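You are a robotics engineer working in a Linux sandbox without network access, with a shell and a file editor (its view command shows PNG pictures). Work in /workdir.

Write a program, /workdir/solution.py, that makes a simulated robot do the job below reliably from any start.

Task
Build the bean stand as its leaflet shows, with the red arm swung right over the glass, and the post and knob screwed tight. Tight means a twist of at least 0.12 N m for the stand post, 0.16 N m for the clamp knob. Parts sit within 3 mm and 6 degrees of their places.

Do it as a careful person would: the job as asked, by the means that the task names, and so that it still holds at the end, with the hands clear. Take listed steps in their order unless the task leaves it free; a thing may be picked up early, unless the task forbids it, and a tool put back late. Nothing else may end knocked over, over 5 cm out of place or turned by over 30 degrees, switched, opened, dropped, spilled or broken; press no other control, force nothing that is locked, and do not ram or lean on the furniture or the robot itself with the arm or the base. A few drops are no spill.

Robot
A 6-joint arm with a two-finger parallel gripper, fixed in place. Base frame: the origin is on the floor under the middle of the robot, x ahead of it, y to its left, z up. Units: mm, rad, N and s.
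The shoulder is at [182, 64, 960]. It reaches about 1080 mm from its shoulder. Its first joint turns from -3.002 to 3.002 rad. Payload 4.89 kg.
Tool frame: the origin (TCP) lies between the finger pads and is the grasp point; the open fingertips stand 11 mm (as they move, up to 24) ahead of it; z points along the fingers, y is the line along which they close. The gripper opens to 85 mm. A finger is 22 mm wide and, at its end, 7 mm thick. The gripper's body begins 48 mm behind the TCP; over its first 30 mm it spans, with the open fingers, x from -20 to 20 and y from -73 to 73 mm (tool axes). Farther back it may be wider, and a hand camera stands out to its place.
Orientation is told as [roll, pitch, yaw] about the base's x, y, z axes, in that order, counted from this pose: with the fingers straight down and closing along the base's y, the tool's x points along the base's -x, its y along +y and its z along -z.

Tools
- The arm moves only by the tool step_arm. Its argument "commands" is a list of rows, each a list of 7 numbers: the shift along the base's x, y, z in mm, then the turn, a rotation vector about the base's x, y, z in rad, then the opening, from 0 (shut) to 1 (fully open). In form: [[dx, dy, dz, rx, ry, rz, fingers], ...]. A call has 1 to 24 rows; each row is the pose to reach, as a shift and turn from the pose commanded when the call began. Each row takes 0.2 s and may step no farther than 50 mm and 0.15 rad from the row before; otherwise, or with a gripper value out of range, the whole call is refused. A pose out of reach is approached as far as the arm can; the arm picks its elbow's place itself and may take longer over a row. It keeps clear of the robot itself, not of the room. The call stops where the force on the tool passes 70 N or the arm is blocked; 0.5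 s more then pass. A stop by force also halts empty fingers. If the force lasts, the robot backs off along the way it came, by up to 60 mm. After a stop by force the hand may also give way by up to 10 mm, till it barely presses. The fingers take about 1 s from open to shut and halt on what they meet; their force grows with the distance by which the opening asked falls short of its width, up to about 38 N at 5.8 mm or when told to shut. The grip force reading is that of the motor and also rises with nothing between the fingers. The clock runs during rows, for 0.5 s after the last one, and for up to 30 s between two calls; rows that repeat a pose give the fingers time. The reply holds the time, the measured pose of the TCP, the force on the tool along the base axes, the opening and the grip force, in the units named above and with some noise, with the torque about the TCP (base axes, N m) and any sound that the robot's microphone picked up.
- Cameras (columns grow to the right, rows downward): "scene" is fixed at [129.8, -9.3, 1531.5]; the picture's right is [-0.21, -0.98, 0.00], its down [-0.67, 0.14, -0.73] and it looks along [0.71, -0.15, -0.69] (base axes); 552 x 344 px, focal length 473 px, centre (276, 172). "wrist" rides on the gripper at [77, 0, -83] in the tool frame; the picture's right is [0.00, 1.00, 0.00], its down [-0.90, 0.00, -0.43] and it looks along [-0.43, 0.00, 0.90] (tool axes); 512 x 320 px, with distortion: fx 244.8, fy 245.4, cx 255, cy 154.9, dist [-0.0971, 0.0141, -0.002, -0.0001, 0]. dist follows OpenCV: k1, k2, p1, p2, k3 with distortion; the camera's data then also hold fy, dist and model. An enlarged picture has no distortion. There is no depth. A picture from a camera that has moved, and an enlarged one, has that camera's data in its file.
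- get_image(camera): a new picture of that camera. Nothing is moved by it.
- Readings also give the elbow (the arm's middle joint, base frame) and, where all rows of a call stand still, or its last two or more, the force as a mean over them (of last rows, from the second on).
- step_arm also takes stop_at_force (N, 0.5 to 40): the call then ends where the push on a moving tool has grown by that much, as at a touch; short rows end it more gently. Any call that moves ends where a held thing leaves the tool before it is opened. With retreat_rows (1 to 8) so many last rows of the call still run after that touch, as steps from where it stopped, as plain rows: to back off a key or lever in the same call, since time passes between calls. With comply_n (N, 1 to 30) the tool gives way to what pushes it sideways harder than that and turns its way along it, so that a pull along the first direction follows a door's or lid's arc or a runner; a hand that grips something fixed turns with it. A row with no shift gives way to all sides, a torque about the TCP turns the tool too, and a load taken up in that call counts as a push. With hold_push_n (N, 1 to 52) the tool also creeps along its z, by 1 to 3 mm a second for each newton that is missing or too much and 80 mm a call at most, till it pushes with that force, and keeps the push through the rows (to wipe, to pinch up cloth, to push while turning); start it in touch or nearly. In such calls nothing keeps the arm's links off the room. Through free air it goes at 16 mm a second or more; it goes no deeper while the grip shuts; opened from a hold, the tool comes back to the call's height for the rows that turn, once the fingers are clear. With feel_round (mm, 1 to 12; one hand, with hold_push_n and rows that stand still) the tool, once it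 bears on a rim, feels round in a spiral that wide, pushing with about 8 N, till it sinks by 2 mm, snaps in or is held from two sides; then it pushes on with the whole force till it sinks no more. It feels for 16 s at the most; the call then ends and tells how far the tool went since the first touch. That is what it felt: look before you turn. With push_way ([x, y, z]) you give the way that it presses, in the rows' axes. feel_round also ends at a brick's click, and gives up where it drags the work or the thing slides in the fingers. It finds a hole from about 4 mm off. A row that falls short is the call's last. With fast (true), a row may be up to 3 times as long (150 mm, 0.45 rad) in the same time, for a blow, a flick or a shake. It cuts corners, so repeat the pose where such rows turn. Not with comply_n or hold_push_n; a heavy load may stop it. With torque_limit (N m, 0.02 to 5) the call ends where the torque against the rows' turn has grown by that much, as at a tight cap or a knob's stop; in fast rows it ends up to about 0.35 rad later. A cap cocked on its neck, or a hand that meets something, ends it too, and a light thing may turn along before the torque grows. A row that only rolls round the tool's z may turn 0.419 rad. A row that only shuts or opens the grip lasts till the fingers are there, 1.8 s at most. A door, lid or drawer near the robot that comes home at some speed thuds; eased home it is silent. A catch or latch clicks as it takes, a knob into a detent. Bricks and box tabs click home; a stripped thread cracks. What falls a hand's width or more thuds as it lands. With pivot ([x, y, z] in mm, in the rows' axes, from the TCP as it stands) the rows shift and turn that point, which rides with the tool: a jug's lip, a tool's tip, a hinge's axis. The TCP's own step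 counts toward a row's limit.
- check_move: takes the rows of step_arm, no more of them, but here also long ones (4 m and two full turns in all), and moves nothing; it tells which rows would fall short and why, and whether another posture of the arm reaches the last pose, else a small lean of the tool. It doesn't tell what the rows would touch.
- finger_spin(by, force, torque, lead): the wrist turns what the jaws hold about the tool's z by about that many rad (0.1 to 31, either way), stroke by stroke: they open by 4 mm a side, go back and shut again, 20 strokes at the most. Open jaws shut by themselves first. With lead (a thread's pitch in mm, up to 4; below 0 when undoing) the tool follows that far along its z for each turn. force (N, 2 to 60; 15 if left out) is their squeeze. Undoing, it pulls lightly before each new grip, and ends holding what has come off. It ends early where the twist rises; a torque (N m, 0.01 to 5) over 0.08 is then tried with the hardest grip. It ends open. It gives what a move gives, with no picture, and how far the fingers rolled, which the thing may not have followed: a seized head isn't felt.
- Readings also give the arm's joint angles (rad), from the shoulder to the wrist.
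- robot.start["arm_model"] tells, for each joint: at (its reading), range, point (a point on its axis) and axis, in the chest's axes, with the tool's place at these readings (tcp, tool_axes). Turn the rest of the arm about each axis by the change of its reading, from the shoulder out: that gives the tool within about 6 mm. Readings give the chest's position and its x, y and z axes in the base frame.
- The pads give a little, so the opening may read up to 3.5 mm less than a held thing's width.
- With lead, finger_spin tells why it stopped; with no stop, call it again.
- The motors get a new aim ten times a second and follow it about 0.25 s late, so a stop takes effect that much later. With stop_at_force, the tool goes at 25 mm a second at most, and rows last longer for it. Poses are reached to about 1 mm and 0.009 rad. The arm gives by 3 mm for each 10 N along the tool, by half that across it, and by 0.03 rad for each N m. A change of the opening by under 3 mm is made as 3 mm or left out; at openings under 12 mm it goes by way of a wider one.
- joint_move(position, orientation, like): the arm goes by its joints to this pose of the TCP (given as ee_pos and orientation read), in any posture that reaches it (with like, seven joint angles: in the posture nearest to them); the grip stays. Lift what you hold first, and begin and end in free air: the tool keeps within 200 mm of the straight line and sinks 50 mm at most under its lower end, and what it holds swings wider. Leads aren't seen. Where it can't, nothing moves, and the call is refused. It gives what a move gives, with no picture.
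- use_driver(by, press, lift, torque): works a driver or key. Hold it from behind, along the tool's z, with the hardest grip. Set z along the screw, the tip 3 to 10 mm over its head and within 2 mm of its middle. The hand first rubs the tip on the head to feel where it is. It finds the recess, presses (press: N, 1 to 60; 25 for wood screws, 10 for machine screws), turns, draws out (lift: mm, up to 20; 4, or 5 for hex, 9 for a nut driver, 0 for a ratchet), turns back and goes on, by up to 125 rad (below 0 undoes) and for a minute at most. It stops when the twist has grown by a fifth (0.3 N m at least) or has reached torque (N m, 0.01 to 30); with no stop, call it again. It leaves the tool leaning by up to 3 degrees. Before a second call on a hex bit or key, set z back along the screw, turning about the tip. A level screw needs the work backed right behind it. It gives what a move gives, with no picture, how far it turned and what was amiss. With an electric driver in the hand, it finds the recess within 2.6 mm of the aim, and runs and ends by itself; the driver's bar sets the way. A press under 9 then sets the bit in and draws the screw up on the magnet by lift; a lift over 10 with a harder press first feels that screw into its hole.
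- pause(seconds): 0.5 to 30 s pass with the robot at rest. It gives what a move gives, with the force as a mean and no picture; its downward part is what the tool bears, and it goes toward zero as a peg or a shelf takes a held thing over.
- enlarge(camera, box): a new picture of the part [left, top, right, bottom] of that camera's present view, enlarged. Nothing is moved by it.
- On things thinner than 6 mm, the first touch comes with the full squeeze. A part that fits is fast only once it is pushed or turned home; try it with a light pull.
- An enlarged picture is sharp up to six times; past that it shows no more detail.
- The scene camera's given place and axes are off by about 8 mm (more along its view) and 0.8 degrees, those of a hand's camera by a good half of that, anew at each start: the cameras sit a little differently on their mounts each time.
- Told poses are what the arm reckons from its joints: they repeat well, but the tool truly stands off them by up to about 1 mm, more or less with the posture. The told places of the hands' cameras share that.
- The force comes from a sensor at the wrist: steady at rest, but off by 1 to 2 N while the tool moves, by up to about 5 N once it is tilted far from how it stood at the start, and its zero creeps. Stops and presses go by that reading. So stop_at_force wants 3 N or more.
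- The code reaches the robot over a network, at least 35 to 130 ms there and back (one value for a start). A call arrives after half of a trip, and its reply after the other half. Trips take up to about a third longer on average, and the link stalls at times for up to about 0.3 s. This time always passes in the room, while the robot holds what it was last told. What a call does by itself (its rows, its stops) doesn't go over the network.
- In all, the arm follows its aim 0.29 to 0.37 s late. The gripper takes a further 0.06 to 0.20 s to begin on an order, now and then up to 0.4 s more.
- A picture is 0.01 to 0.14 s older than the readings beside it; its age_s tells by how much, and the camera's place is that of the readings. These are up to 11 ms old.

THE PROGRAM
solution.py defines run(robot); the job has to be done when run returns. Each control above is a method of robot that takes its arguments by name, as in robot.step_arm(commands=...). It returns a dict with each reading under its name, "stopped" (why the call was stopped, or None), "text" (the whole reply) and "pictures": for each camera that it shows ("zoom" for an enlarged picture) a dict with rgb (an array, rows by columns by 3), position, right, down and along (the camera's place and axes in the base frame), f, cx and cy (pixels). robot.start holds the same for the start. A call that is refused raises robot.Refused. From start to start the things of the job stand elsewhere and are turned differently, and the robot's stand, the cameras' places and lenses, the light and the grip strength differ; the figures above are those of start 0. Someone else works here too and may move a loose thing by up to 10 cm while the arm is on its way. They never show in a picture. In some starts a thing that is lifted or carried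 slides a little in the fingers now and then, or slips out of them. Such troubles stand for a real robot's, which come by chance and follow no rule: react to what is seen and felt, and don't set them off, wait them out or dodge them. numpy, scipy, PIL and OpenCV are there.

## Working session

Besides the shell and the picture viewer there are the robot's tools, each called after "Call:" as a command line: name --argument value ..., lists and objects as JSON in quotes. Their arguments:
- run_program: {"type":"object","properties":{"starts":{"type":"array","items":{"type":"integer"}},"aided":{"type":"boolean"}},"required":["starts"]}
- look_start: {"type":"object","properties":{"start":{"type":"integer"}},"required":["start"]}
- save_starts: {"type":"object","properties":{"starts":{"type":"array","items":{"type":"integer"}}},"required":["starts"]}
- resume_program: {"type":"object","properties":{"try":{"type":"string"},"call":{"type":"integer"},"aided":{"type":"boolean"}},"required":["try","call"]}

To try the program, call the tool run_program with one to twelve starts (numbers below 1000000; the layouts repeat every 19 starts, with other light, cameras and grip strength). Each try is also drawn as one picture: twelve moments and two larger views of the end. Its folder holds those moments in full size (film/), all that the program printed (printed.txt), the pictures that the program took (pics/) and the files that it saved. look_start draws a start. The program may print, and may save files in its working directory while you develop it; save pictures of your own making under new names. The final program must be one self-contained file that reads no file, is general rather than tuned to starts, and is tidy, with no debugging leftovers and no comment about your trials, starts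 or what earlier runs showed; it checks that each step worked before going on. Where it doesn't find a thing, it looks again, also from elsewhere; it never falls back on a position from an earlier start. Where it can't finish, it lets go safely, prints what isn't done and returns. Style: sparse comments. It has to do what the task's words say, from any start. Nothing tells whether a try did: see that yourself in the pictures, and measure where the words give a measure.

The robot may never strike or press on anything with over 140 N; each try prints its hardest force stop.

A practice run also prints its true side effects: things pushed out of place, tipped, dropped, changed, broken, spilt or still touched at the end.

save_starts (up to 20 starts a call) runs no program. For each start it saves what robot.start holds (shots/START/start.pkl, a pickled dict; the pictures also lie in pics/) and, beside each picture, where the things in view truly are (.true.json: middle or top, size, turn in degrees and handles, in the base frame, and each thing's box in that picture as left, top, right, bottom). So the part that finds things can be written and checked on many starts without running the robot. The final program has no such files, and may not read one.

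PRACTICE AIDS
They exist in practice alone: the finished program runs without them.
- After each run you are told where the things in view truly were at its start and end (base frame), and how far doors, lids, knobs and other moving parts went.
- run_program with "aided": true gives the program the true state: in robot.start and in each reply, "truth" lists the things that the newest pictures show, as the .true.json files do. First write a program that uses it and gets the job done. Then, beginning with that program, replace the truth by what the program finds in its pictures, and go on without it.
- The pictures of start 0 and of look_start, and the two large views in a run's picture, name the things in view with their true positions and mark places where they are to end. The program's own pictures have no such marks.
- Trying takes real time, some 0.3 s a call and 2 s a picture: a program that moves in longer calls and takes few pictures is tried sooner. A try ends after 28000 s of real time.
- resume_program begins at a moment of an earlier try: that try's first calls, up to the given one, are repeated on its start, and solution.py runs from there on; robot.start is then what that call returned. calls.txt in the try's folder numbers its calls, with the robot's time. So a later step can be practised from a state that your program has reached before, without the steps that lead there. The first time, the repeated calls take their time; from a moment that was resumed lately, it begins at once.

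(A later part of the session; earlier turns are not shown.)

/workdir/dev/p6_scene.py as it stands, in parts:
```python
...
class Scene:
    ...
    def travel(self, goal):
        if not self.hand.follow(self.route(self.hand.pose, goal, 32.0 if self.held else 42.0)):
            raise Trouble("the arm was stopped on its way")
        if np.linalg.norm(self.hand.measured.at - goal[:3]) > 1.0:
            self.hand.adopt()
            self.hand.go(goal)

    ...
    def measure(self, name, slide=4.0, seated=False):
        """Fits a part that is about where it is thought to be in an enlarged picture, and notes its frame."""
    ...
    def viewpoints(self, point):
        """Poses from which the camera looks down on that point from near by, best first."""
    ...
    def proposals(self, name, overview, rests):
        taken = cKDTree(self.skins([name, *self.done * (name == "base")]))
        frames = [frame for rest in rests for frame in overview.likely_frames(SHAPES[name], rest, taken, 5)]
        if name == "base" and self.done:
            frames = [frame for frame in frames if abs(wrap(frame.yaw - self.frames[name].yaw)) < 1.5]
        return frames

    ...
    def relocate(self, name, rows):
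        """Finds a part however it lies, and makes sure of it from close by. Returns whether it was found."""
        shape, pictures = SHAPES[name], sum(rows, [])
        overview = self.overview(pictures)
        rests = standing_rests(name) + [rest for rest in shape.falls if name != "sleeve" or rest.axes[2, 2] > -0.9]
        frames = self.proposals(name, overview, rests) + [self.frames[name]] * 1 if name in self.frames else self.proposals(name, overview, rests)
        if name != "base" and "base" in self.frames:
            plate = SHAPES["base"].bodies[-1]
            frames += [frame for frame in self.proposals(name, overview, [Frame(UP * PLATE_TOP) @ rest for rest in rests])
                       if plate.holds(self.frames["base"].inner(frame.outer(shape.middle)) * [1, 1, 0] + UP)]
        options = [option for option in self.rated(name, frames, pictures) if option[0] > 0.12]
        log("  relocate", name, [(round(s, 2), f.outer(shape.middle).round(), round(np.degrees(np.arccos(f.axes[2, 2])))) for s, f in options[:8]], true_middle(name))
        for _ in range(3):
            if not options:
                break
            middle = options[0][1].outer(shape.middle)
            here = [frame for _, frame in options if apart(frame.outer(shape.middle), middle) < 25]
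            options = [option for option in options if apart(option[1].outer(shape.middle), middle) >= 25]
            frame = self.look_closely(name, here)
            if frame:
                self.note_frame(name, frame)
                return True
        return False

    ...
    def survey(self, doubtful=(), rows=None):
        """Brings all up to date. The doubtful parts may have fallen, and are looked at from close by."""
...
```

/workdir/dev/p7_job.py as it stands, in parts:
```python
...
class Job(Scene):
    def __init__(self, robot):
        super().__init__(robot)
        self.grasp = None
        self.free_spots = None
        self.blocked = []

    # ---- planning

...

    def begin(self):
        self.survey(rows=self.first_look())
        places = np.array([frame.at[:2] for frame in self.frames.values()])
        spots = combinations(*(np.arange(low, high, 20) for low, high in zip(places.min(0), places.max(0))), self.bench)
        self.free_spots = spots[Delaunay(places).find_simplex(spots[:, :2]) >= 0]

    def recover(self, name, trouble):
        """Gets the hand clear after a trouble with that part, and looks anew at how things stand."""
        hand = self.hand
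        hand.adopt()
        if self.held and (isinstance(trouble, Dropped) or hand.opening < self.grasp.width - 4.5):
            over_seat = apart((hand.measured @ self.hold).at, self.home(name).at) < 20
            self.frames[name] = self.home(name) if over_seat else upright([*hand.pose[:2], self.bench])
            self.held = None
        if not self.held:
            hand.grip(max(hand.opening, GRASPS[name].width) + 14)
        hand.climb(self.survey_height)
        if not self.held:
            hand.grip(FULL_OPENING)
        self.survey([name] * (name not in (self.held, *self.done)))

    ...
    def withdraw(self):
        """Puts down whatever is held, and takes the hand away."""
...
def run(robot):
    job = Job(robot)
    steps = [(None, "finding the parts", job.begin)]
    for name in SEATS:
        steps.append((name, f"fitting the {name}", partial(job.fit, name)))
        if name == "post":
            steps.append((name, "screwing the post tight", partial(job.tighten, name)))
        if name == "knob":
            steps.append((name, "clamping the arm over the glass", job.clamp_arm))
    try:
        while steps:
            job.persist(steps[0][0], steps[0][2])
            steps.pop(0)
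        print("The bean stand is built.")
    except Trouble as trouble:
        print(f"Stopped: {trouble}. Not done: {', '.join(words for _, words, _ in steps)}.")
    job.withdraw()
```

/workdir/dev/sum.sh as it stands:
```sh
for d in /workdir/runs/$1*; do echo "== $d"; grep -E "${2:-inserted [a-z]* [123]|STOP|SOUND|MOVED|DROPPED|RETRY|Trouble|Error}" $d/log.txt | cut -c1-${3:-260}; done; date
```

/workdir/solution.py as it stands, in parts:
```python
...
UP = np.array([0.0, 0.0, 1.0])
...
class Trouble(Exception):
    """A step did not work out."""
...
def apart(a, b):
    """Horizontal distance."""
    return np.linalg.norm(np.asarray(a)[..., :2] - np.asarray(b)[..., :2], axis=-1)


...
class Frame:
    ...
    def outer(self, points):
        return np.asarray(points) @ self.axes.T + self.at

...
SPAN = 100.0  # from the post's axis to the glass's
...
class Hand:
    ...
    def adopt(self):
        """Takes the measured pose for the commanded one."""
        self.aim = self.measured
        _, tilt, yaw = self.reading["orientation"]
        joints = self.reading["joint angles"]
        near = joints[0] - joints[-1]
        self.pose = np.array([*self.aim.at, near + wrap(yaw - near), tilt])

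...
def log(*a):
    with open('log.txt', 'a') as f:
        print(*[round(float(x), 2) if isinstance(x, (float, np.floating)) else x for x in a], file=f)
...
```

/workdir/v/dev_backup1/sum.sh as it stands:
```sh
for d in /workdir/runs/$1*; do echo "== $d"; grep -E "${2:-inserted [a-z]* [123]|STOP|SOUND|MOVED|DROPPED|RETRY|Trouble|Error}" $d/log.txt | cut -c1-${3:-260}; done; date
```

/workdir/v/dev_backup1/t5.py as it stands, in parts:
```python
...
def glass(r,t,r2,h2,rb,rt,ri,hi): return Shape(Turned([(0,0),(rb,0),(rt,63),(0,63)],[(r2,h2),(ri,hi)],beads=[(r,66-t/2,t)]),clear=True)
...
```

```bash
cd /workdir; cat dev/p3_vision.py dev/p4_find.py
```

```text
# ---------------------------------------------------------------- pictures

EDGE_NOISE = 0.5


class Mount:
    """Where the wrist camera truly sits, against its told place: a shift and a turn in its own axes."""

    def __init__(self):
        self.error = np.zeros(6)

    def true(self, told):
        return told @ Frame(self.error[:3], spin(self.error[3:]))


class Picture:
    def __init__(self, data, mount, blocks):
        """blocks: boxes in tool axes that hide what lies behind them."""
        self.mount, self.blocks = mount, blocks
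        self.rgb = np.asarray(data["rgb"], np.float32)
        self.size = np.array(self.rgb.shape[1::-1])
        self.focal = np.array([data["f"], data.get("fy", data["f"])], float)
        self.centre = np.array([data["cx"], data["cy"]], float)
        self.dist = data.get("dist")
        axes = np.array([data["right"], data["down"], data["along"]], float).T
        self.told = Frame(np.array(data["position"], float), Rotation.from_matrix(axes).as_matrix())
        self.tool = self.told @ Frame(LENS_AT, Rotation.from_matrix(LENS_AXES.T).as_matrix()).inverse()
        self.smooth = cv2.GaussianBlur(self.rgb, (0, 0), 0.6 if self.dist is not None else 1.0)
        self.fields = {}

    @property
    def lens(self):
        return self.mount.true(self.told)

    def pixels(self, points, lens=None):
        q = (lens or self.lens).inner(points)
        xy = np.clip(q[..., :2] / np.maximum(q[..., 2:], 1.0), -1.7, 1.7)
        if self.dist is not None:
            k1, k2, p1, p2, k3 = self.dist
            x, y = xy[..., 0], xy[..., 1]
            r2 = x * x + y * y
            radial = 1 + r2 * (k1 + r2 * (k2 + r2 * k3))
            xy = np.stack([x * radial + 2 * p1 * x * y + p2 * (r2 + 2 * x * x),
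                           y * radial + p1 * (r2 + 2 * y * y) + 2 * p2 * x * y], -1)
        return xy * self.focal + self.centre

    def scale(self, point):
        """Pixels to a millimetre at that point."""
        return self.focal[0] / max(self.lens.inner(point)[2], 1.0)

    def shows(self, points, margin=3):
        """Which points lie in the picture and are not hidden by the fingers."""
        uv = self.pixels(points)
        inside = np.all((uv > margin) & (uv < self.size - 1 - margin), axis=-1)
        eye = self.tool.inner(self.lens.at)
        ray = self.tool.inner(points) - eye
        inside &= self.lens.inner(points)[..., 2] > 20
        for low, high in self.blocks:
            with np.errstate(divide="ignore", invalid="ignore"):
                a, b = (low - eye) / ray, (high - eye) / ray
            inside &= np.minimum(a, b).max(-1) > np.minimum(np.maximum(a, b).min(-1), 1.0)
        return inside

    def edge_field(self, blur):
        """The colour gradient's outer product, levelled so that faint and strong edges count much alike."""
        if blur not in self.fields:
            light = cv2.blur(self.smooth.mean(2), (9, 9))[..., None] + 60
            dx, dy = (cv2.Sobel(self.smooth, -1, *way, scale=0.125) / light for way in ((1, 0), (0, 1)))
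            product = np.stack([(dx * dx).sum(2), (dx * dy).sum(2), (dy * dy).sum(2)], -1)
            product /= (product[..., 0] + product[..., 2])[..., None] + 0.035 ** 2
            self.fields[blur] = cv2.GaussianBlur(product, (0, 0), blur)
        return self.fields[blur]

    def colours(self, uv, image=None):
        flat = uv.reshape(-1, uv.shape[-2], 2).astype(np.float32)
        image = self.smooth if image is None else image
        found = cv2.remap(image, flat, None, cv2.INTER_LINEAR, borderMode=cv2.BORDER_REPLICATE)
        return found.reshape(uv.shape[:-1] + image.shape[2:])


def hand_blocks(opening):
    """Boxes in tool axes that enclose the fingers, their links and the palm."""
    half, tip = opening / 2, tip_reach(opening)
    blocks = [([-21, -45, -110], [21, 45, -46])]
    for x, y0, y1, z0, z1 in [(12, half - 0.5, half + 16, tip - 40, tip + 1.5),
                              (21, half / 2 - 3, half + 34, -100, tip - 45),
                              (17, half - 6, half + 30, tip - 50, tip - 33)]:
        blocks += [([-x, y0, z0], [x, y1, z1]), ([-x, -y1, z0], [x, -y0, z1])]
    return [(np.array(low, float), np.array(high, float)) for low, high in blocks]


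@dataclass
class Match:
    """Points of a part's edges, and where a picture shows them."""
    picture: Picture
    points: np.ndarray
    found: np.ndarray
    normals: np.ndarray
    weights: np.ndarray

    def misses(self, frame, lens=None):
        """How far, in mm, the edges of a part at that frame lie from those seen."""
        off = self.picture.pixels(frame.outer(self.points), lens) - self.found
        return (off * self.normals).sum(1) / self.picture.scale(frame.at)


def outline(picture, shape, frame, others=()):
    """The edges of a part that the picture can show: points in the part, pixels and their normals."""
    eye = picture.lens.at
    points, tangents = shape.edges(frame.inner(eye))
    world = frame.outer(points)
    keep = picture.shows(world)
    for other, where in others:
        keep &= ~other.hides(where.inner(world), where.inner(eye))
    points, tangents = points[keep], tangents[keep]
    uv = picture.pixels(frame.outer(points))
    along = unit(picture.pixels(frame.outer(points + 0.2 * tangents)) - uv)
    return points, uv, along[:, ::-1] * [1, -1]


def edge_profiles(picture, uv, normals, reach):
    """The contrast across each edge point, at half-pixel steps to either side."""
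    steps = np.arange(-np.ceil(reach) - 0.5, np.ceil(reach) + 0.6, 0.5)
    across = uv[:, None] + normals[:, None] * steps[:, None]
    side = normals[:, None, ::-1] * [1, -1]
    values = sum(picture.colours(across + side * k) for k in (-1.5, 0.0, 1.5)) / 3
    slope = np.linalg.norm(values[:, 2:] - values[:, :-2], axis=-1)
    return steps[1:-1], slope / (values.mean((1, 2))[:, None] + 60)


def match_edges(picture, shape, frame, reach_mm, others=()):
    points, uv, normals = outline(picture, shape, frame, others)
    if len(points) < 12:
        raise Trouble("the part is out of view")
    reach = max(reach_mm * picture.scale(frame.at), 1.5)
    steps, contrast = edge_profiles(picture, uv, normals, reach)
    before, here, after = contrast[:, :-2], contrast[:, 1:-1], contrast[:, 2:]
    merit = np.where((here >= before) & (here > after), np.minimum(here, 0.15), 0)
    merit = merit * np.exp(-1.5 * (steps[1:-1] / reach) ** 2)
    best = (np.arange(len(points)), merit.argmax(1))
    bend = np.minimum(before[best] - 2 * here[best] + after[best], -1e-9)
    offset = steps[1:-1][best[1]] + np.clip(0.25 * (before[best] - after[best]) / bend, -0.5, 0.5)
    weights = np.clip((here[best] - 0.012) / 0.035, 0, 1) * (merit[best] > 0)
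    return Match(picture, points, uv + normals * offset[:, None], normals, weights)


def moved(frame, change, axes=np.eye(3)):
    """The frame shifted and turned about its own origin, both given in those axes."""
    return Frame(frame.at + axes @ change[:3], spin(axes @ change[3:]) @ frame.axes)


def edge_support(picture, uv, normals, blur):
    """How strongly, from 0 to 1, the picture shows an edge at those pixels and across those normals."""
    xx, xy, yy = np.moveaxis(picture.colours(uv, picture.edge_field(blur)), -1, 0)
    nx, ny = normals[..., 0], normals[..., 1]
    return np.maximum((xx - yy) * (nx * nx - ny * ny) + 4 * xy * nx * ny, 0)


def search(picture, shape, frame, changes, step, others=(), pivot=None, costs=0.0):
    """The frame, after that one of the changes (shift and turn, in the pivot's axes) that suits the picture best."""
    points, _, normals = outline(picture, shape, frame, others)
    if len(points) < 12:
        raise Trouble("the part is out of view")
    pivot = pivot or Frame(frame.at)
    points = pivot.inner(frame.outer(points))
    turns = spin(changes[:, 3:])
    uv = picture.pixels(pivot.outer(points @ turns.transpose(0, 2, 1) + changes[:, None, :3]))
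    blur = round(max(0.6 * step * picture.scale(frame.at), 0.5), 1)
    best = np.argmax(edge_support(picture, uv, normals, blur).mean(1) - costs)
    return pivot @ Frame(changes[best, :3], turns[best]) @ pivot.inverse() @ frame


def slide_onto(picture, shape, frame, reach_mm, others=()):
    """The level shift, within reach, that lays the part's edges best on those of the picture."""
    coarse = max(reach_mm / 12, 0.7)
    for reach, step in ((reach_mm, coarse), (1.07 * coarse, coarse / 2.8)):
        ticks = np.arange(-reach, reach + 0.01, step)
        frame = search(picture, shape, frame, combinations(ticks, ticks, 0, 0, 0, 0), step, others)
    return frame


def robust_solve(misses, x, weights, softness, rounds):
    """Gauss-Newton that discounts misses beyond the softness; x is in units of its own doubt."""
    for _ in range(rounds):
        miss = misses(x)
        slopes = np.array([misses(x + d) - miss for d in 0.01 * np.eye(len(x))]).T / 0.01
        w = weights / (1 + (miss / softness) ** 2) ** 2 / EDGE_NOISE ** 2
        x = x - np.linalg.solve(slopes.T @ (slopes * w[:, None]) + np.eye(len(x)), slopes.T @ (w * miss) + x)
    return x


def fit_part(pictures, shape, frame, doubt, reaches=(1.5, 0.8, 0.5), axes=np.eye(3), others=()):
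    """Fits a part's frame to pictures. doubt: how far it may be off in each of its six ways.

    Returns the frame, the share of its edges that the pictures bear out, and the matches.
    """
    doubt = np.array(doubt, float)
    free = np.flatnonzero(doubt)

    def at(x):
        change = np.zeros(6)
        change[free] = x * doubt[free]
        return moved(frame, change, axes)

    x = np.zeros(len(free))
    for reach in reaches:
        matches = [match_edges(p, shape, at(x), reach, others) for p in pictures]
        weights = np.concatenate([m.weights for m in matches])
        x = robust_solve(lambda y: np.concatenate([m.misses(at(y)) for m in matches]), x, weights, 0.6 * reach, 3)
    close = [np.abs(m.misses(at(x))) < max(0.3, 0.7 / m.picture.scale(frame.at)) for m in matches]
    return at(x), float(np.mean(weights * np.concatenate(close))), matches


def calibrate(mount, sightings, bench):
    """Finds the camera's mounting error and the bench's height from round parts seen from many poses.

    sightings: for each part, its name, rough frame and pictures. Returns the height and the scatter.
    """
    places = [frame.at[:2].copy() for _, frame, _ in sightings]
    for slide, reaches in ((20.0, (1.5, 0.8)), (2.0, (0.8, 0.5))):
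        found = []
        for index, (name, _, pictures) in enumerate(sightings):
            for picture in pictures:
                try:
                    frame = slide_onto(picture, SHAPES[name], upright([*places[index], bench]), slide)
                    _, share, (match,) = fit_part([picture], SHAPES[name], frame, [2, 2, min(slide, 9), 0, 0, 0], reaches)
                except Trouble:
                    continue
                if share > 0.45:
                    found.append((index, match))
        if len(found) < 6:
            raise Trouble("too few sightings to calibrate the camera")

        doubt = np.array([5.0] * 3 + [0.01] * 3 + [10.0] * (1 + 2 * len(places)))
        start = np.concatenate([np.zeros(6), [bench], *places])

        def misses(x):
            values = start + x * doubt
            mount.error = values[:6]
            frames = [upright([*xy, values[6]]) for xy in values[7:].reshape(-1, 2)]
            return np.concatenate([match.misses(frames[index]) for index, match in found])

        x = np.concatenate([mount.error, np.zeros(len(doubt) - 6)]) / doubt
        weights = np.concatenate([match.weights for _, match in found])
        for softness in (slide * 2, slide / 2, 1.0, 0.6):
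            x = robust_solve(misses, x, weights, softness, 2)
        scatter = float(np.median(np.abs(misses(x))[weights > 0.5]))
        values = start + x * doubt
        bench, places = values[6], list(values[7:].reshape(-1, 2))
    return bench, scatter


# ---------------------------------------------------------------- finding the parts

# Ranges of lightness, red over green and blue over green, as logarithms against the bench's colour.
PAINTS = {
    "red": [(-1.3, 0.2), (0.5, 2.0), (-0.2, 0.35)],
    "blue": [(-1.4, 0.0), (-0.6, -0.12), (0.33, 1.3)],
    "yellow": [(-1.2, 0.2), (0.05, 0.33), (-2.2, -0.7)],
    "slate": [(-1.1, -0.3), (-0.2, -0.04), (0.06, 0.3)],
    "black": [(-3.0, -0.4), (-0.08, 0.06), (-0.06, 0.1)],
    "pale": [(-0.35, 0.6), (-0.08, 0.06), (-0.06, 0.1)],
    "white": [(-0.7, 0.8), (-0.08, 0.08), (-0.1, 0.08)],
    "steel": [(-0.6, 0.8), (-0.08, 0.2), (-0.3, 0.08)],
}


def paint_match(colours, white, paint):
    """How well, from 0 to 1, colours suit a paint."""
    red, green, blue = np.moveaxis(np.log(colours / white + 0.05), -1, 0)
    miss = 0.0
    for value, (low, high), give in zip(((red + green + blue) / 3, red - green, blue - green), PAINTS[paint],
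                                        (0.15, 0.06, 0.06)):
        miss = miss + (np.maximum(np.maximum(low - value, value - high), 0) / give) ** 2
    return 1 / (1 + miss)


class Overview:
    """Pictures laid over one another level by level, as if seen from straight above.

    Its layers: the edges that run in each of several ways, the paints, upright edges, and the weights.
    """

    CELL, LEVEL, WAYS, BORDER = 2.0, 4.0, 8, 80
    WALLS, WEIGHT = -2, -1

    def __init__(self, pictures, bench, white, low, high):
        self.bench, self.low = bench, np.array(low, float)
        self.size = np.ceil((high - self.low) / self.CELL).astype(int)
        ticks = [np.arange(count + 2 * self.BORDER) for count in self.size]
        self.cells = combinations(*ticks).reshape(len(ticks[0]), -1, 2).astype(np.float32)
        self.sheets = [self.flatten(picture, white) for picture in pictures]
        self.layers = {}

    def flatten(self, picture, white):
        """The picture's layers as cast on the bench."""
        eye = picture.lens.at
        grain = (eye[2] - self.bench) / 280
        ticks = np.arange(-100, 101) * 4 * grain
        ground = combinations(eye[0] + ticks, eye[1] + ticks, self.bench).reshape(len(ticks), -1, 3)
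        weight = picture.shows(ground) * np.maximum(unit(eye - ground)[..., 2] - 0.5, 0) * 2 / grain
        column, row, columns, rows = cv2.boundingRect((weight > 0).astype(np.uint8))

        def finer(values):
            return cv2.resize(values[row:row + rows, column:column + columns].astype(np.float32), None, fx=4, fy=4)

        flat = picture.colours(finer(picture.pixels(ground)))
        light = cv2.blur(flat.mean(2), (9, 9))[..., None] + 60
        dx, dy = (cv2.Sobel(flat, -1, *way, scale=0.125) / light for way in ((0, 1), (1, 0)))
        xx, xy, yy = (dx * dx).sum(2), (dx * dy).sum(2), (dy * dy).sum(2)

        def edges(x, y):
            along = ((yy - xx) * (x * x - y * y) - 4 * xy * x * y) / (xx + yy + 0.03 ** 2)
            return cv2.GaussianBlur(np.maximum(along, 0).astype(np.float32), (0, 0), 1.0)

        ways = [edges(*heading(way * np.pi / self.WAYS)[:2]) for way in range(self.WAYS)]
        clutter = cv2.GaussianBlur(np.mean(ways, axis=0), (0, 0), 6)
        walls = edges(*np.moveaxis(unit(finer(ground - eye)[..., :2]), -1, 0))
        layers = [*(way - clutter for way in ways), *(paint_match(flat, white, paint) for paint in PAINTS),
                  walls - clutter, 1]
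        weight = cv2.erode(finer(weight), np.ones((7, 7)))
        return eye, ground[row, column, :2] - 1.5 * grain, grain, [layer * weight for layer in layers]

    def layer(self, level, index, radius=0):
        """With a radius: the lesser of the values that far to the left and right, as each picture sees it."""
        if (level, index, radius) not in self.layers:
            total = 0
            for eye, corner, grain, layers in self.sheets:
                spread = (eye[2] - self.bench) / max(eye[2] - self.bench - level * self.LEVEL, 20)
                foot = (eye[:2] - self.low) / self.CELL + self.BORDER
                scale = self.CELL * spread / grain
                x, y = (eye[:2] - corner) / grain - foot * scale
                sheet = cv2.warpAffine(layers[index], np.array([[scale, 0, y], [0, scale, x]]), self.cells.shape[1::-1],
                                       flags=cv2.INTER_LINEAR | cv2.WARP_INVERSE_MAP)
                if radius:
                    side = unit(self.cells - foot.astype(np.float32)) * np.float32([1, -1]) * (radius / self.CELL)
                    sheet = np.minimum(*(cv2.remap(sheet, self.cells[..., ::-1] + way, None, cv2.INTER_LINEAR)
                                         for way in (side, -side)))
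                total = total + sheet
            weight = 1 if index == self.WEIGHT else self.layer(level, self.WEIGHT) + 0.1
            self.layers[level, index, radius] = total / weight
        return self.layers[level, index, radius]

    def gather(self, points, kinds):
        """The sum over these points of their layers, for every place to which they could be shifted."""
        cells = np.round(points / [self.CELL, self.CELL, self.LEVEL]).astype(int) + [self.BORDER, self.BORDER, 0]
        total = np.zeros(self.size, np.float32)
        for (x, y, level), kind in zip(cells, kinds):
            total += self.layer(level, *kind)[x:x + self.size[0], y:y + self.size[1]]
        return total

    def likely_frames(self, shape, rest, taken, count):
        """The places, away from the points taken, at which a part that rests so suits the pictures best."""
        eye = rest.inner(UP * 3000 + [30, 20, 0])
        points, tangents = shape.edges(eye)
        chosen = np.linspace(0, len(points) - 1, 70).astype(int)
        points, tangents = rest.outer(points[chosen]), tangents[chosen] @ rest.axes.T
        spots = rest.outer(shape.spots[~shape.hides(shape.spots, eye)][::2])
        paint = [(self.WAYS + list(PAINTS).index(shape.paint),)] * len(spots)
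        standing = shape.round and abs(rest.axes[2, 2]) > 0.99
        walls = 0
        if standing and shape.height > 60:
            heights = np.linspace(0.3, 0.85, 4) * shape.height
            radii = [int(round(apart(shape.skin[np.abs(shape.skin[:, 2] - h) < 2], UP).max())) for h in heights]
            walls = self.gather(rest.outer(np.outer(heights, UP)), [(self.WALLS, r) for r in radii]) / len(radii)
        best, turn = np.zeros(self.size), np.zeros(self.size)
        for yaw in [0.0] if standing else np.arange(72) * np.pi / 36:
            ways = np.round((np.arctan2(tangents[:, 1], tangents[:, 0]) + yaw) / np.pi * self.WAYS).astype(int)
            turned = upright([0, 0, 0], yaw)
            edges = self.gather(turned.outer(points), zip(ways % self.WAYS)) / len(points)
            score = (edges + walls) * self.gather(turned.outer(spots), paint) / len(spots)
            turn[score > best] = yaw
            best = np.maximum(best, score)
        peaks = np.argwhere((best == ndimage.maximum_filter(best, 11)) & (best > 0.02))
        frames, least = [], 0
        for peak in peaks[np.argsort(-best[tuple(peaks.T)])]:
            if len(frames) == count or best[tuple(peak)] < least:
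                break
            frame = upright([*(self.low + peak * self.CELL), self.bench], turn[tuple(peak)]) @ rest
            if np.mean(taken.query(frame.outer(shape.spots))[0] < 4) < 0.2:
                frames.append(frame)
                least = least or 0.5 * best[tuple(peak)]
        return frames


def judge(pictures, shape, frame, white, others=(), reach=4.0, lift=0.0):
    """How well, from 0 to 1, the best pictures bear out a part near that frame, and where they have it."""
    worth = [p.shows(frame.outer(shape.spots)).mean() ** 2 * p.scale(frame.at) for p in pictures]
    views = []
    for picture in [pictures[i] for i in np.argsort(worth)[::-1][:5] if worth[i] > 0.4 * max(worth)]:
        points, _, normals = outline(picture, shape, frame, others)
        spots = frame.outer(shape.spots[~shape.hides(shape.spots, frame.inner(picture.lens.at))])
        spots = spots[picture.shows(spots)]
        few = np.flatnonzero(points[:, 2] >= shape.sunk * stands(frame))[::len(points) // 150 + 1]
        if len(few) > 20 and len(spots) > 5:
            paint = paint_match(picture.colours(picture.pixels(spots)), white, shape.paint).mean()
            views.append((picture, points[few], normals[few], paint))
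    if not views:
        return 0.0, frame
    for step in (reach / 2, reach / 5):
        ticks = np.arange(-2, 3) * step
        turns = [0] if shape.round and abs(frame.axes[2, 2]) > 0.99 else ticks / shape.length * 1.5
        changes = combinations(ticks, ticks, np.unique(ticks[::2] * lift / reach), 0, 0, turns)
        middle = Frame(frame.outer(shape.middle))
        score = 0
        for picture, points, normals, paint in views:
            points = middle.inner(frame.outer(points)) @ spin(changes[:, 3:]).transpose(0, 2, 1) + changes[:, None, :3]
            uv = picture.pixels(middle.outer(points))
            blur = round(max(0.6 * step * picture.scale(frame.at), 0.5), 1)
            along, across = (edge_support(picture, uv, way, blur).mean(1)
                             for way in (normals, normals[:, ::-1] * [1, -1]))
            score = score + (along - across) * paint / len(views)
        frame = moved(middle, changes[score.argmax()]) @ middle.inverse() @ frame
    return float(score.max()), frame


def stereo_points(left, right, contrast):
    """Points on whatever two pictures, taken side by side, both show with at least that contrast."""
    baseline = right.lens.at - left.lens.at
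    down = unit(np.cross(left.lens.axes[:, 2] + right.lens.axes[:, 2], baseline))
    axes = np.array([unit(baseline), down, np.cross(unit(baseline), down)])
    focal, most = left.focal[0], 160
    rays = combinations(np.arange(-170, 170), np.arange(-300 - most, 300), focal).reshape(340, -1, 3)
    rays = rays[..., [1, 0, 2]] / focal @ axes
    gain = 160 / np.percentile(left.rgb, 80)
    views = [np.clip(p.colours(p.pixels(p.lens.at + 300 * rays), p.rgb) * gain, 0, 255).astype(np.uint8)
             for p in (left, right)]
    matcher = cv2.StereoSGBM_create(0, most, 5, P1=600, P2=2400, disp12MaxDiff=1, uniquenessRatio=10,
                                    speckleWindowSize=80, speckleRange=1)
    shift = matcher.compute(*views)[::2, ::2] / 16
    texture = cv2.blur(np.abs(cv2.Sobel(views[0], cv2.CV_32F, 1, 0, scale=0.125)).max(2), (3, 3))[::2, ::2]
    near = (shift > 12) & (texture >= contrast)
    points = left.lens.at + rays[::2, ::2][near] * (focal * np.linalg.norm(baseline) / shift[near])[:, None]
    return points[left.shows(points, 4) & right.shows(points, 4)]


def surfaces(rows, known, contrast):
    """The points on which two or more pairs of pictures agree, but for those on the known points."""
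    clouds = []
    for left, right in (pair for row in rows for pair in zip(row, row[1:])):
        points = stereo_points(left, right, contrast)
        for picture in (left, right):
            points = points[cKDTree(picture.pixels(known)).query(picture.pixels(points), distance_upper_bound=5)[0] > 5]
        clouds.append(np.unique(np.round(points / 3), axis=0) * 3)
    points = np.vstack(clouds)
    votes = sum(cKDTree(cloud).query(points, distance_upper_bound=6)[0] < 6 for cloud in clouds)
    return points[votes > 1]


def bench_look(points, pictures):
    """The height and the colour of the largest level surface."""
    counts, heights = np.histogram(points[:, 2], np.arange(300.5, 1100, 3))
    level = points[np.abs(points[:, 2] - heights[np.convolve(counts, [1, 2, 1], "same").argmax()] - 1.5) < 8][::20]
    colours = np.vstack([p.colours(p.pixels(level)[None])[0][p.shows(level)] for p in pictures])
    return float(np.mean(level[:, 2])), np.median(colours, axis=0)


def slope_beyond(points):
    """More points up the plane on which these lie: a leaning leaflet rises past what the pictures show of it."""
    chosen = points
    for _ in range(3):
        normal = np.linalg.eigh(np.cov(chosen.T))[1][:, 0]
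        off = np.abs((points - chosen.mean(0)) @ normal)
        chosen = points[off <= max(np.percentile(off, 70), 25)]
    uphill = unit(UP - normal * normal[2])
    return np.vstack([chosen + uphill * distance for distance in np.arange(20, 260, 20)])
```

```bash
cd /workdir; sh dev/sum.sh 026 'STOP|SOUND|MOVED|DROPPED|RETRY|Trouble|Error|relocate|close |twist|arm off|tightened|calibrated' 240
```

```text
== /workdir/runs/026_start20
calibrated [ 2.38 -0.46 10.89] [ 0.2  -0.05  0.84] 730.32 0.14 [('cover', 5), ('knob', 10)]
  twist [0.   0.04 0.02 0.04 0.01 0.04 0.03 0.13 0.16 0.19 0.2  0.19] 12 [3.3, -1.8, -0.6]
tightened post {'base': -57.0, 'post': -58.0, 'arm': -43.0, 'knob': -122.0}
  twist on [0.05 0.05 0.06 0.07 0.05 0.04 0.04 0.06 0.08 0.06 0.06 0.07 0.07 0.07] [-0.5, 0.1, -0.4]
  twist [0.04 0.04 0.06 0.08 0.06 0.06 0.07 0.07 0.07 0.05 0.05 0.03 0.02 0.15] 21 [-4.2, 0.1, -0.6]
arm off by 4.93 {'base': -57.0, 'post': -58.0, 'arm': -61.0, 'knob': -84.0}
arm off by 0.25 {'base': -57.0, 'post': -58.0, 'arm': -57.0, 'knob': -85.0}
  twist [0.   0.16 0.21 0.25 0.28] 5 [-0.6, 0.3, -0.4]
tightened knob {'base': -57.0, 'post': -60.0, 'arm': -60.0, 'knob': -100.0}
arm off by 2.76 {'base': -57.0, 'post': -60.0, 'arm': -60.0, 'knob': -100.0}
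arm off by -0.3 {'base': -57.0, 'post': -60.0, 'arm': -57.0, 'knob': -100.0}
  twist [0.   0.27] 2 [0.8, 0.6, 0.1]
tightened knob {'base': -57.0, 'post': -60.0, 'arm': -57.0, 'knob': -104.0}
arm off by 0.16 {'base': -57.0, 'post': -60.0, 'arm': -57.0, 'knob': -104.0}
== /workdir/runs/026_start33
calibrated [-0.75  1.33 -2.02] [-0.25 -0.03 -0.09] 731.55 0.15 [('sleeve', 10)]
  twist [ 0.    0.01 -0.01  0.01  0.01  0.01  0.    0.08  0.16  0.19  0.18  0.21] 12 [-0.4, 3.2, -0.3]
tightened post {'base': 127.0, 'post': -82.0, 'arm': -74.0, 'knob': 100.0}
  twist on [0.03 0.02 0.03 0.03 0.03 0.04 0.07 0.03 0.04 0.04 0.04 0.04 0.02 0.01] [0.0, -1.0, -0.1]
  twist [0.07 0.03 0.04 0.04 0.04 0.04 0.02 0.01 0.03 0.03 0.02 0.03 0.09 0.26] 22 [0.0, 0.0, -0.5]
arm off by 6.94 {'base': 127.0, 'post': -82.0, 'arm': 121.0, 'knob': 123.0}
arm off by 0.37 {'base': 127.0, 'post': -82.0, 'arm': 127.0, 'knob': 123.0}
  twist [0.   0.27] 2 [-3.7, -0.4, 0.8]
tightened knob {'base': 127.0, 'post': -82.0, 'arm': 127.0, 'knob': 120.0}
arm off by 0.16 {'base': 127.0, 'post': -82.0, 'arm': 127.0, 'knob': 120.0}
RETRY Trouble('the cover is not where it was expected') 869.4 [ 808.06 -156.67  768.25   -0.38    0.  ] 
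  relocate cover [(0.62, array([ 865., -173.,  744.]), 0), (0.54, array([ 862., -171.,  744.]), 180), (0.39, array([ 858., -165.,  748.]), 140), (0.32, array([398., 171., 748.]), 140)] [([863.0, -173.0, 742.0], [57.0, 57.0, 24.0], [730.0, 7
  [65] close cover [ 863.52 -173.78  731.18] 0.75 0.53 219.25 0.0
  [66] close cover [ 863.37 -173.82  747.72] 0.38 0.27 41.24 179.26
  [67] close cover [ 852.42 -171.12  753.44] 0.23 0.19 -33.71 139.47
== /workdir/runs/026_start35
calibrated [ 5.25 -4.9  -2.69] [ 0.27 -0.49 -0.22] 731.03 0.12 [('cover', 9), ('knob', 2)]
  twist [0.   0.01 0.01 0.01 0.01 0.   0.02 0.13 0.16 0.18 0.19 0.22] 12 [1.1, 0.2, -0.4]
tightened post {'base': -30.0, 'post': -65.0, 'arm': -42.0, 'knob': -29.0}
RETRY Trouble('the sleeve is not where it was expected') 387.8 [738.76 265.25 763.55   0.71   0.  ] 
  relocate sleeve [(0.59, array([765., 359., 746.]), 0), (0.29, array([1008., -215.,  742.]), 90), (0.23, array([763., 360., 742.]), 90), (0.21, array([848., 420., 742.]), 90), (0.14, array([789., 344., 742.]), 90)] [([768.0, 360.0, 745.0],
  [24] close sleeve [767.47 360.21 730.94] 0.95 0.38 179.41 0.0
  [25] close sleeve [756.58 372.15 740.23] 0.3 0.11 -0.22 90.54
  twist on [0.07 0.05 0.07 0.05 0.06 0.06 0.08 0.06 0.05 0.07 0.08 0.06 0.03 0.06] [0.3, -0.8, 0.7]
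  twist [0.06 0.08 0.06 0.05 0.07 0.08 0.06 0.03 0.06 0.02 0.02 0.01 0.07 0.2 ] 21 [-0.2, 0.0, -0.1]
arm off by 2.28 {'base': -30.0, 'post': -65.0, 'arm': -31.0, 'knob': 5.0}
arm off by 0.04 {'base': -30.0, 'post': -65.0, 'arm': -29.0, 'knob': 5.0}
  twist [0.   0.26] 2 [-2.7, -0.9, 2.5]
tightened knob {'base': -30.0, 'post': -65.0, 'arm': -29.0, 'knob': 2.0}
arm off by -0.27 {'base': -30.0, 'post': -65.0, 'arm': -29.0, 'knob': 2.0}
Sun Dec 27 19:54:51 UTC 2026
```

```bash
cd /workdir; grep -l "left the tool" runs/*/texts.txt | head -30; for f in $(grep -l "left the tool" runs/*/texts.txt); do echo $f; grep "left the tool" $f | cut -c1-330; done; ls runs | tr '\n' ' '; cat dev/lib.py dev/notes.py; cat runs/026_start20/calls.txt | head -20
```

```text
runs/024_start22/texts.txt
runs/024_start22/texts.txt
430 step_arm 786.0 [714.0, -82.1, 921.8] [-0.1, -0.1, -0.1] 0.0 {} ["joints allow a turn about the tool's z of: [2.967, -2.967]", 'heard: thud', 'stops so far: 1, the hardest at 79 N', 'stopped in row 14: the held thing left the tool; the commanded pose is now the measured one']
002_start1 003_start4 004_start4 005_start4 006_start4 007_start4 007_start5 007_start8 008_start5 009_start5 010_start5 011_start5 012_start5 013_start5 014_start5 015_start4 015_start8 016_start0 016_start13 016_start4 016_start9 017_start0 017_start13 017_start4 017_start9 018_start4 019_start23 019_start28 019_start32 020_start19 020_start20 020_start21 020_start22 021_start20 022_start22 022_start24 022_start25 022_start26 022_start27 022_start29 022_start30 023_start22 023_start24 023_start31 023_start33 023_start34 023_start35 023_start36 023_start37 024_start22 025_start22 025_start35 026_start20 026_start33 026_start35 import glob,pickle,sys,time,re,traceback
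import numpy as np
np.set_printoptions(precision=2,suppress=True,linewidth=200)
for _f in sorted(glob.glob('/workdir/dev/p[0-9]_*.py')): exec(compile(open(_f).read(),_f,'exec'))
NAMES={'stand base':'base','glass cradle':'cradle','measuring glass':'glass','spacer sleeve':'sleeve','swing arm':'arm','bean hopper':'hopper','stopper rod':'rod','hopper cover':'cover','stand post':'post','clamp knob':'knob'}
def true_frames(T):
    out={}
    for n,k in NAMES.items():
        if n not in T: continue
        t=T[n]; yaw=np.radians(t['yaw']); p=np.array([*t['centre'][:2],t['foot_top_z'][0]])
        if k=='base': p=p-55*heading(yaw)
        if k=='arm': p=p-53*heading(yaw)
        out[k]=upright(p,yaw)
    return out
def draw(pic,shape,frame,s=2,col=(0,255,0),im=None,others=()):
    if im is None: im=cv2.resize((255*(pic.rgb/255)**0.8).astype('u1'),None,fx=s,fy=s,interpolation=cv2.INTER_CUBIC)
    p,uv,n=outline(pic,shape,frame,others)
    for u in uv: cv2.circle(im,tuple(np.round(((u+.5)*s-.5)*16).astype(int)),16,col,-1,cv2.LINE_AA,4)
    return im
def grid(ims,n,fn,size=None):
    size=size or ims[0].shape[1::-1]
    ims=[cv2.resize(x,size,interpolation=cv2.INTER_AREA) for x in ims]
    while len(ims)%n: ims.append(ims[0]*0)
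    cv2.imwrite(fn,np.vstack([np.hstack(ims[j:j+n]) for j in range(0,len(ims),n)])[...,::-1])
import json,os
def saved(run,mount,opening=85):
    out=[]
    for f in sorted(glob.glob(f'/workdir/runs/{run}/pics/*_zoom.json')+glob.glob(f'/workdir/runs/{run}/pics/*_wrist.json')):
        d=json.load(open(f)); d['rgb']=cv2.imread(f[:-4]+'png')[...,::-1]; out.append(Picture(d,mount,opening)); out[-1].file=os.path.basename(f)
    return out
def noted(run,i,m,opening):
    P=[p for p in saved(run,m,opening) if 'zoom' in p.file]
    ref=cv2.resize(cv2.imread(glob.glob(f'/workdir/runs/{run}/n{i:03d}_*.jpg')[0]),(64,40),interpolation=cv2.INTER_AREA)[...,::-1].astype(float)
    return min(P,key=lambda p:np.abs(cv2.resize(255*(p.rgb/255)**.8,(64,40),interpolation=cv2.INTER_AREA)-ref).mean())
def mount_of(run):
    for fn in ('log.txt','printed.txt'):
        if os.path.exists(f'/workdir/runs/{run}/{fn}'):
            for l in open(f'/workdir/runs/{run}/{fn}'):
                if l.startswith('calibrated'):
                    v=[float(x) for x in re.findall(r'-?\d+\.\d*',l)[:6]]; m=Mount(); m.error=np.r_[v[:3],np.radians(v[3:])]; return m
def surveys():
    out={}
    for f in sorted(glob.glob('/workdir/runs/*/survey.pkl')):
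        s=int(f.split('start')[1].split('/')[0]); out[s]=f
    return dict(sorted(out.items()))
def load_survey(f,calibrated=False):
    D=pickle.load(open(f,'rb')); run=f.split('/')[-2]
    m=(mount_of(run) if calibrated else None) or Mount()
    T={}
    for t in D['T']: T.setdefault(t['name'],t)
    return [[Picture(p,m) for p in pair] for pair in D['pairs']],true_frames(T),T,D['pivot']
def surveys2():
    out={}
    for f in sorted(glob.glob('/workdir/runs/*/survey2.pkl')): out[int(f.split('start')[1].split('/')[0])]=f
    return dict(sorted(out.items()))
def load2(f):
    D=pickle.load(open(f,'rb')); m=Mount(); m.error=D['error']
    D['rows']=[[Picture(p,m,hand_blocks(85)) for p in r] for r in D['rows']]; D['true']=true_frames(D['T']); D['frames']={n:Frame(*v) for n,v in D['frames'].items()}
    return D
def relief_image(D,fix=None):
    fix=D['fixtures'] if fix is None else fix
    H=np.zeros((400,500),np.float32); c=np.clip(((fix[:,:2]-[400,-450])/2).astype(int),0,[399,499]); np.maximum.at(H,tuple(c.T),fix[:,2]-D['bench'])
    H=cv2.dilate(H,np.ones((2,2)))
    im=cv2.applyColorMap(np.clip(H*2,0,255).astype('u1'),cv2.COLORMAP_TURBO)[...,::-1].copy(); im[H==0]=0
    for n,f in D['frames'].items():
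        c=np.clip(((f.outer(SHAPES[n].skin)[:,:2]-[400,-450])/2).astype(int),0,[399,499]); im[tuple(c.T)]=im[tuple(c.T)]//2+110
    return im[::-1,::-1]
import sys,glob,cv2,numpy as np
d=sys.argv[1]; ids=[]
for a in sys.argv[2:]:
    ids+=list(range(int(a.split('-')[0]),int(a.split('-')[-1])+1))
f=[x for i in ids for x in glob.glob(f'/workdir/runs/{d}/n{i:03d}_*.jpg')]
n=2 if len(f)<=4 else 3 if len(f)<=12 else 4
w={2:640,3:512,4:400}[n]
ims=[cv2.resize(cv2.imread(x),(w,w*5//8),interpolation=cv2.INTER_AREA) for x in f]
while len(ims)%n: ims.append(ims[0]*0)
cv2.imwrite('/workdir/v/a.png',np.vstack([np.hstack(ims[j:j+n]) for j in range(0,len(ims),n)]))
1 1.7 s step_arm
2 4.8 s step_arm
3 4.8 s get_image
4 6.5 s step_arm
5 6.5 s get_image
6 8.2 s step_arm
7 8.3 s get_image
8 10.0 s step_arm
9 10.0 s get_image
10 11.7 s step_arm
11 11.7 s get_image
12 13.8 s step_arm
13 13.9 s get_image
14 15.6 s step_arm
15 15.6 s get_image
16 17.3 s step_arm
17 17.3 s get_image
18 19.0 s step_arm
19 19.1 s get_image
20 20.7 s step_arm
```

```bash
cd /workdir; mkdir -p v/dev_backup2; cp dev/*.py v/dev_backup2/
python3 - <<'E'
import re
def sub(f,a,b):
    s=open(f).read(); assert s.count(a)==1,(f,a,s.count(a)); open(f,'w').write(s.replace(a,b))
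J='dev/p7_job.py'; S='dev/p6_scene.py'
sub(J,"        self.blocked = []\n","        self.blocked = []\n        self.retrying = False\n")
sub(S,"""        frames = self.proposals(name, overview, rests) + [self.frames[name]] * 1 if name in self.frames else self.proposals(name, overview, rests)
""","""        frames = self.proposals(name, overview, rests) + ([self.frames[name]] if name in self.frames else [])
""")
sub(J,"""    def begin(self):
        self.survey(""","""    def begin(self):
        self.hand.adopt()
        self.survey(""")
sub(J,"""    def recover(self, name, trouble):""","""    def inspect(self):
        \"\"\"Makes sure that the finished stand has its hopper over the glass.\"\"\"
        self.travel(self.viewpoints(self.frames["cover"].at - UP * 40)[0])
        seat = self.measure("base").outer([SPAN, 0, 0])
        off = apart(self.measure("cover").at, seat)
        log("inspected", off)
        if off > 4:
            raise Trouble("the hopper is not over the glass")

    def recover(self, name, trouble):""")
sub(J,"""            steps.append((name, "clamping the arm over the glass", job.clamp_arm))
""","""            steps.append((name, "clamping the arm over the glass", job.clamp_arm))
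    steps.append(("cover", "checking the whole", job.inspect))
""")
sub(J,"""    job.withdraw()""","""    with suppress(Trouble, robot.Refused):
        job.withdraw()""")
E
cat > dev/final.py <<'E'
import glob,re,sys
out=[]
for f in sorted(glob.glob('/workdir/dev/p[0-9]_*.py')):
    for l in open(f):
        if re.match(r'\s*(log|note|keep_close)\(',l): continue
        out.append(l)
s=''.join(out)
s=re.sub(r'\n+(# -{20,})',r'\n\n\n\1',s).rstrip()+'\n'
open(sys.argv[1] if len(sys.argv)>1 else '/workdir/solution.py','w').write(s)
E
python3 dev/final.py; python3 -m py_compile solution.py; python3 -m pyflakes solution.py; awk 'length>120{print FILENAME": "FNR": "length}' solution.py; wc -l solution.py; grep -n "log(\|note(\|truth" solution.py
```

```text
solution.py: 496: 122
solution.py: 796: 121
solution.py: 1051: 124
solution.py: 1080: 131
solution.py: 1112: 122
solution.py: 1121: 122
solution.py: 1155: 122
solution.py: 1214: 121
solution.py: 1377: 121
solution.py: 1415: 139
1814 solution.py
540:    red, green, blue = np.moveaxis(np.log(colours / white + 0.05), -1, 0)
python3.13: No module named pyflakes
```

Call:
run_program --starts '[42,47]'

```text
start 42: the program ran to its end; ended at 949 s after 454 calls; force stops 0; side effects: none; picture: runs/027_start42/film.png
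truly, at the start (base frame, mm): stand base middle [791.0, 67.0, 741.0], turned -38.0 degrees; glass cradle middle [999.0, -140.0, 742.0], turned 173.0 degrees; measuring glass middle [951.0, -38.0, 763.0], turned -58.0 degrees; spacer sleeve middle [734.0, -44.0, 745.0], turned -5.0 degrees; swing arm middle [626.0, 12.0, 741.0], turned -59.0 degrees; bean hopper middle [506.0, 15.0, 772.0], turned 123.0 degrees; stopper rod middle [578.0, 140.0, 806.0], turned -45.0 degrees; hopper cover middle [783.0, -104.0, 742.0], turned 111.0 degrees; stand post middle [537.0, 99.0, 800.0], turned -45.0 degrees; clamp knob middle [687.0, -127.0, 741.0], turned -26.0 degrees; blue bulb middle [383.0, 289.0, 772.0], turned -45.0 degrees; yellow bulb adapter middle [322.0, 350.0, 777.0], turned -45.0 degrees; green bulb adapter middle [443.0, 228.0, 777.0], turned -45.0 degrees; red bulb middle [326.0, 233.0, 772.0], turned -45.0 degrees; dome night light middle [265.0, 293.0, 773.0], turned -45.0 degrees; blue bulb adapter middle [387.0, 172.0, 777.0], turned -45.0 degrees
truly, at the end (base frame, mm): stand base middle [791.0, 67.0, 741.0], turned -38.0 degrees; glass cradle middle [826.0, 39.0, 756.0], turned 115.0 degrees; measuring glass middle [826.0, 39.0, 781.0], turned -62.0 degrees; spacer sleeve middle [747.0, 101.0, 830.0], turned 74.0 degrees; swing arm middle [789.0, 68.0, 854.0], turned -39.0 degrees; bean hopper middle [826.0, 38.0, 868.0], turned 131.0 degrees; stopper rod middle [827.0, 38.0, 900.0], turned -53.0 degrees; hopper cover middle [827.0, 38.0, 917.0], turned 123.0 degrees; stand post middle [747.0, 101.0, 810.0], turned -59.0 degrees; clamp knob middle [747.0, 101.0, 878.0], turned -2.0 degrees; bean stand leaflet middle [898.0, 228.0, 863.0],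 turned -45.0 degrees; lens box middle [951.0, -209.0, 739.0], turned 43.0 degrees
truly, parts that move: brown mailer left inner wall turns from 90 (shut) to 0 (open) degrees: 0 at the start, 0 to 0 on the way, 0 at the end; brown mailer left wall top turns from 90 (shut) to 0 (open) degrees: 0 at the start, 0 to 0 on the way, 0 at the end; brown mailer left outer wall turns from 90 (shut) to 0 (open) degrees: -0 at the start, -0 to -0 on the way, -0 at the end; brown mailer left front ear turns from 90 (shut) to 0 (open) degrees: -0 at the start, -0 to -0 on the way, -0 at the end; brown mailer left back ear turns from 90 (shut) to 0 (open) degrees: 0 at the start, 0 to 0 on the way, 0 at the end; brown mailer left lid wing turns from 90 (shut) to 0 (open) degrees: 0 at the start, 0 to 0 on the way, 0 at the end
The bean stand is built.

start 47: the program ran to its end; ended at 1040 s after 523 calls; force stops 0; side effects: none; picture: runs/027_start47/film.png
truly, at the start (base frame, mm): stand base middle [860.0, 6.0, 741.0], turned 149.0 degrees; glass cradle middle [933.0, -220.0, 742.0], turned -63.0 degrees; measuring glass middle [796.0, -135.0, 763.0], turned -117.0 degrees; spacer sleeve middle [716.0, -164.0, 745.0], turned 88.0 degrees; swing arm middle [679.0, -61.0, 741.0], turned 14.0 degrees; bean hopper middle [521.0, 60.0, 772.0], turned -93.0 degrees; stopper rod middle [649.0, 69.0, 806.0], turned -45.0 degrees; hopper cover middle [1047.0, -192.0, 742.0], turned -67.0 degrees; stand post middle [608.0, 28.0, 800.0], turned -45.0 degrees; clamp knob middle [735.0, -227.0, 741.0], turned 132.0 degrees; blue bulb adapter middle [457.0, 101.0, 777.0], turned -45.0 degrees; green bulb adapter middle [514.0, 158.0, 777.0], turned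 -45.0 degrees; red bulb middle [397.0, 162.0, 772.0], turned -45.0 degrees; blue bulb middle [453.0, 218.0, 772.0], turned -45.0 degrees; dome night light middle [336.0, 223.0, 773.0], turned -45.0 degrees; yellow bulb adapter middle [392.0, 279.0, 777.0], turned -45.0 degrees
truly, at the end (base frame, mm): stand base middle [860.0, 6.0, 741.0], turned 149.0 degrees; glass cradle middle [822.0, 29.0, 756.0], turned -34.0 degrees; measuring glass middle [823.0, 29.0, 781.0], turned -104.0 degrees; spacer sleeve middle [907.0, -22.0, 830.0], turned 116.0 degrees; swing arm middle [862.0, 6.0, 854.0], turned 147.0 degrees; bean hopper middle [823.0, 31.0, 868.0], turned -62.0 degrees; stopper rod middle [822.0, 31.0, 900.0], turned -46.0 degrees; hopper cover middle [823.0, 32.0, 917.0], turned -63.0 degrees; stand post middle [907.0, -22.0, 810.0], turned -74.0 degrees; clamp knob middle [907.0, -22.0, 878.0], turned 149.0 degrees; bean stand leaflet middle [970.0, 158.0, 863.0], turned -45.0 degrees; green bulb adapter middle [514.0, 158.0, 777.0], turned -45.0 degrees
truly, parts that move: brown mailer left inner wall turns from 90 (shut) to 0 (open) degrees: 0 at the start, 0 to 0 on the way, 0 at the end; brown mailer left wall top turns from 90 (shut) to 0 (open) degrees: 0 at the start, 0 to 0 on the way, 0 at the end; brown mailer left front ear turns from 90 (shut) to 0 (open) degrees: -0 at the start, -0 to -0 on the way, -0 at the end; brown mailer left outer wall turns from 90 (shut) to 0 (open) degrees: -0 at the start, -0 to -0 on the way, -0 at the end; brown mailer left back ear turns from 90 (shut) to 0 (open) degrees: 0 at the start, 0 to 0 on the way, 0 at the end; brown mailer left lid wing turns from 90 (shut) to 0 (open) degrees: 0 at the start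, 0 to 0 on the way, 0 at the end
The bean stand is built.
```

View /workdir/runs/027_start47/film.png

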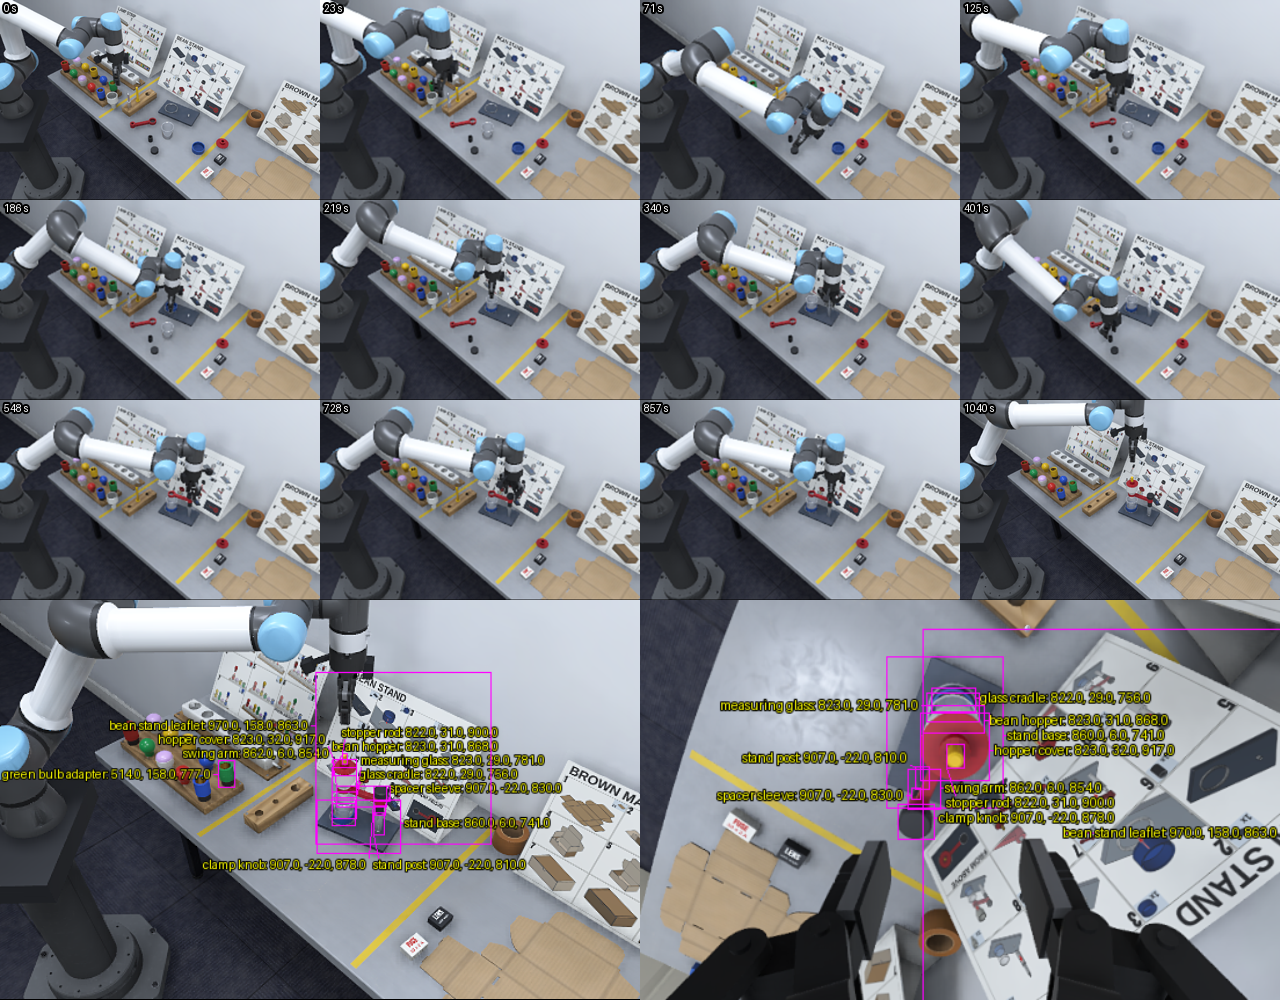

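```bash
cd /workdir; ls runs/027_start47 runs/027_start47/film; cat runs/027_start47/printed.txt
```

```text
runs/027_start47:
calls.txt
film
film.png
pics
printed.txt
solution.py

runs/027_start47/film:
00_0s.png
01_23s.png
02_71s.png
03_125s.png
04_186s.png
05_219s.png
06_340s.png
07_401s.png
08_548s.png
09_728s.png
10_857s.png
11_1040s.png
The bean stand is built.
```

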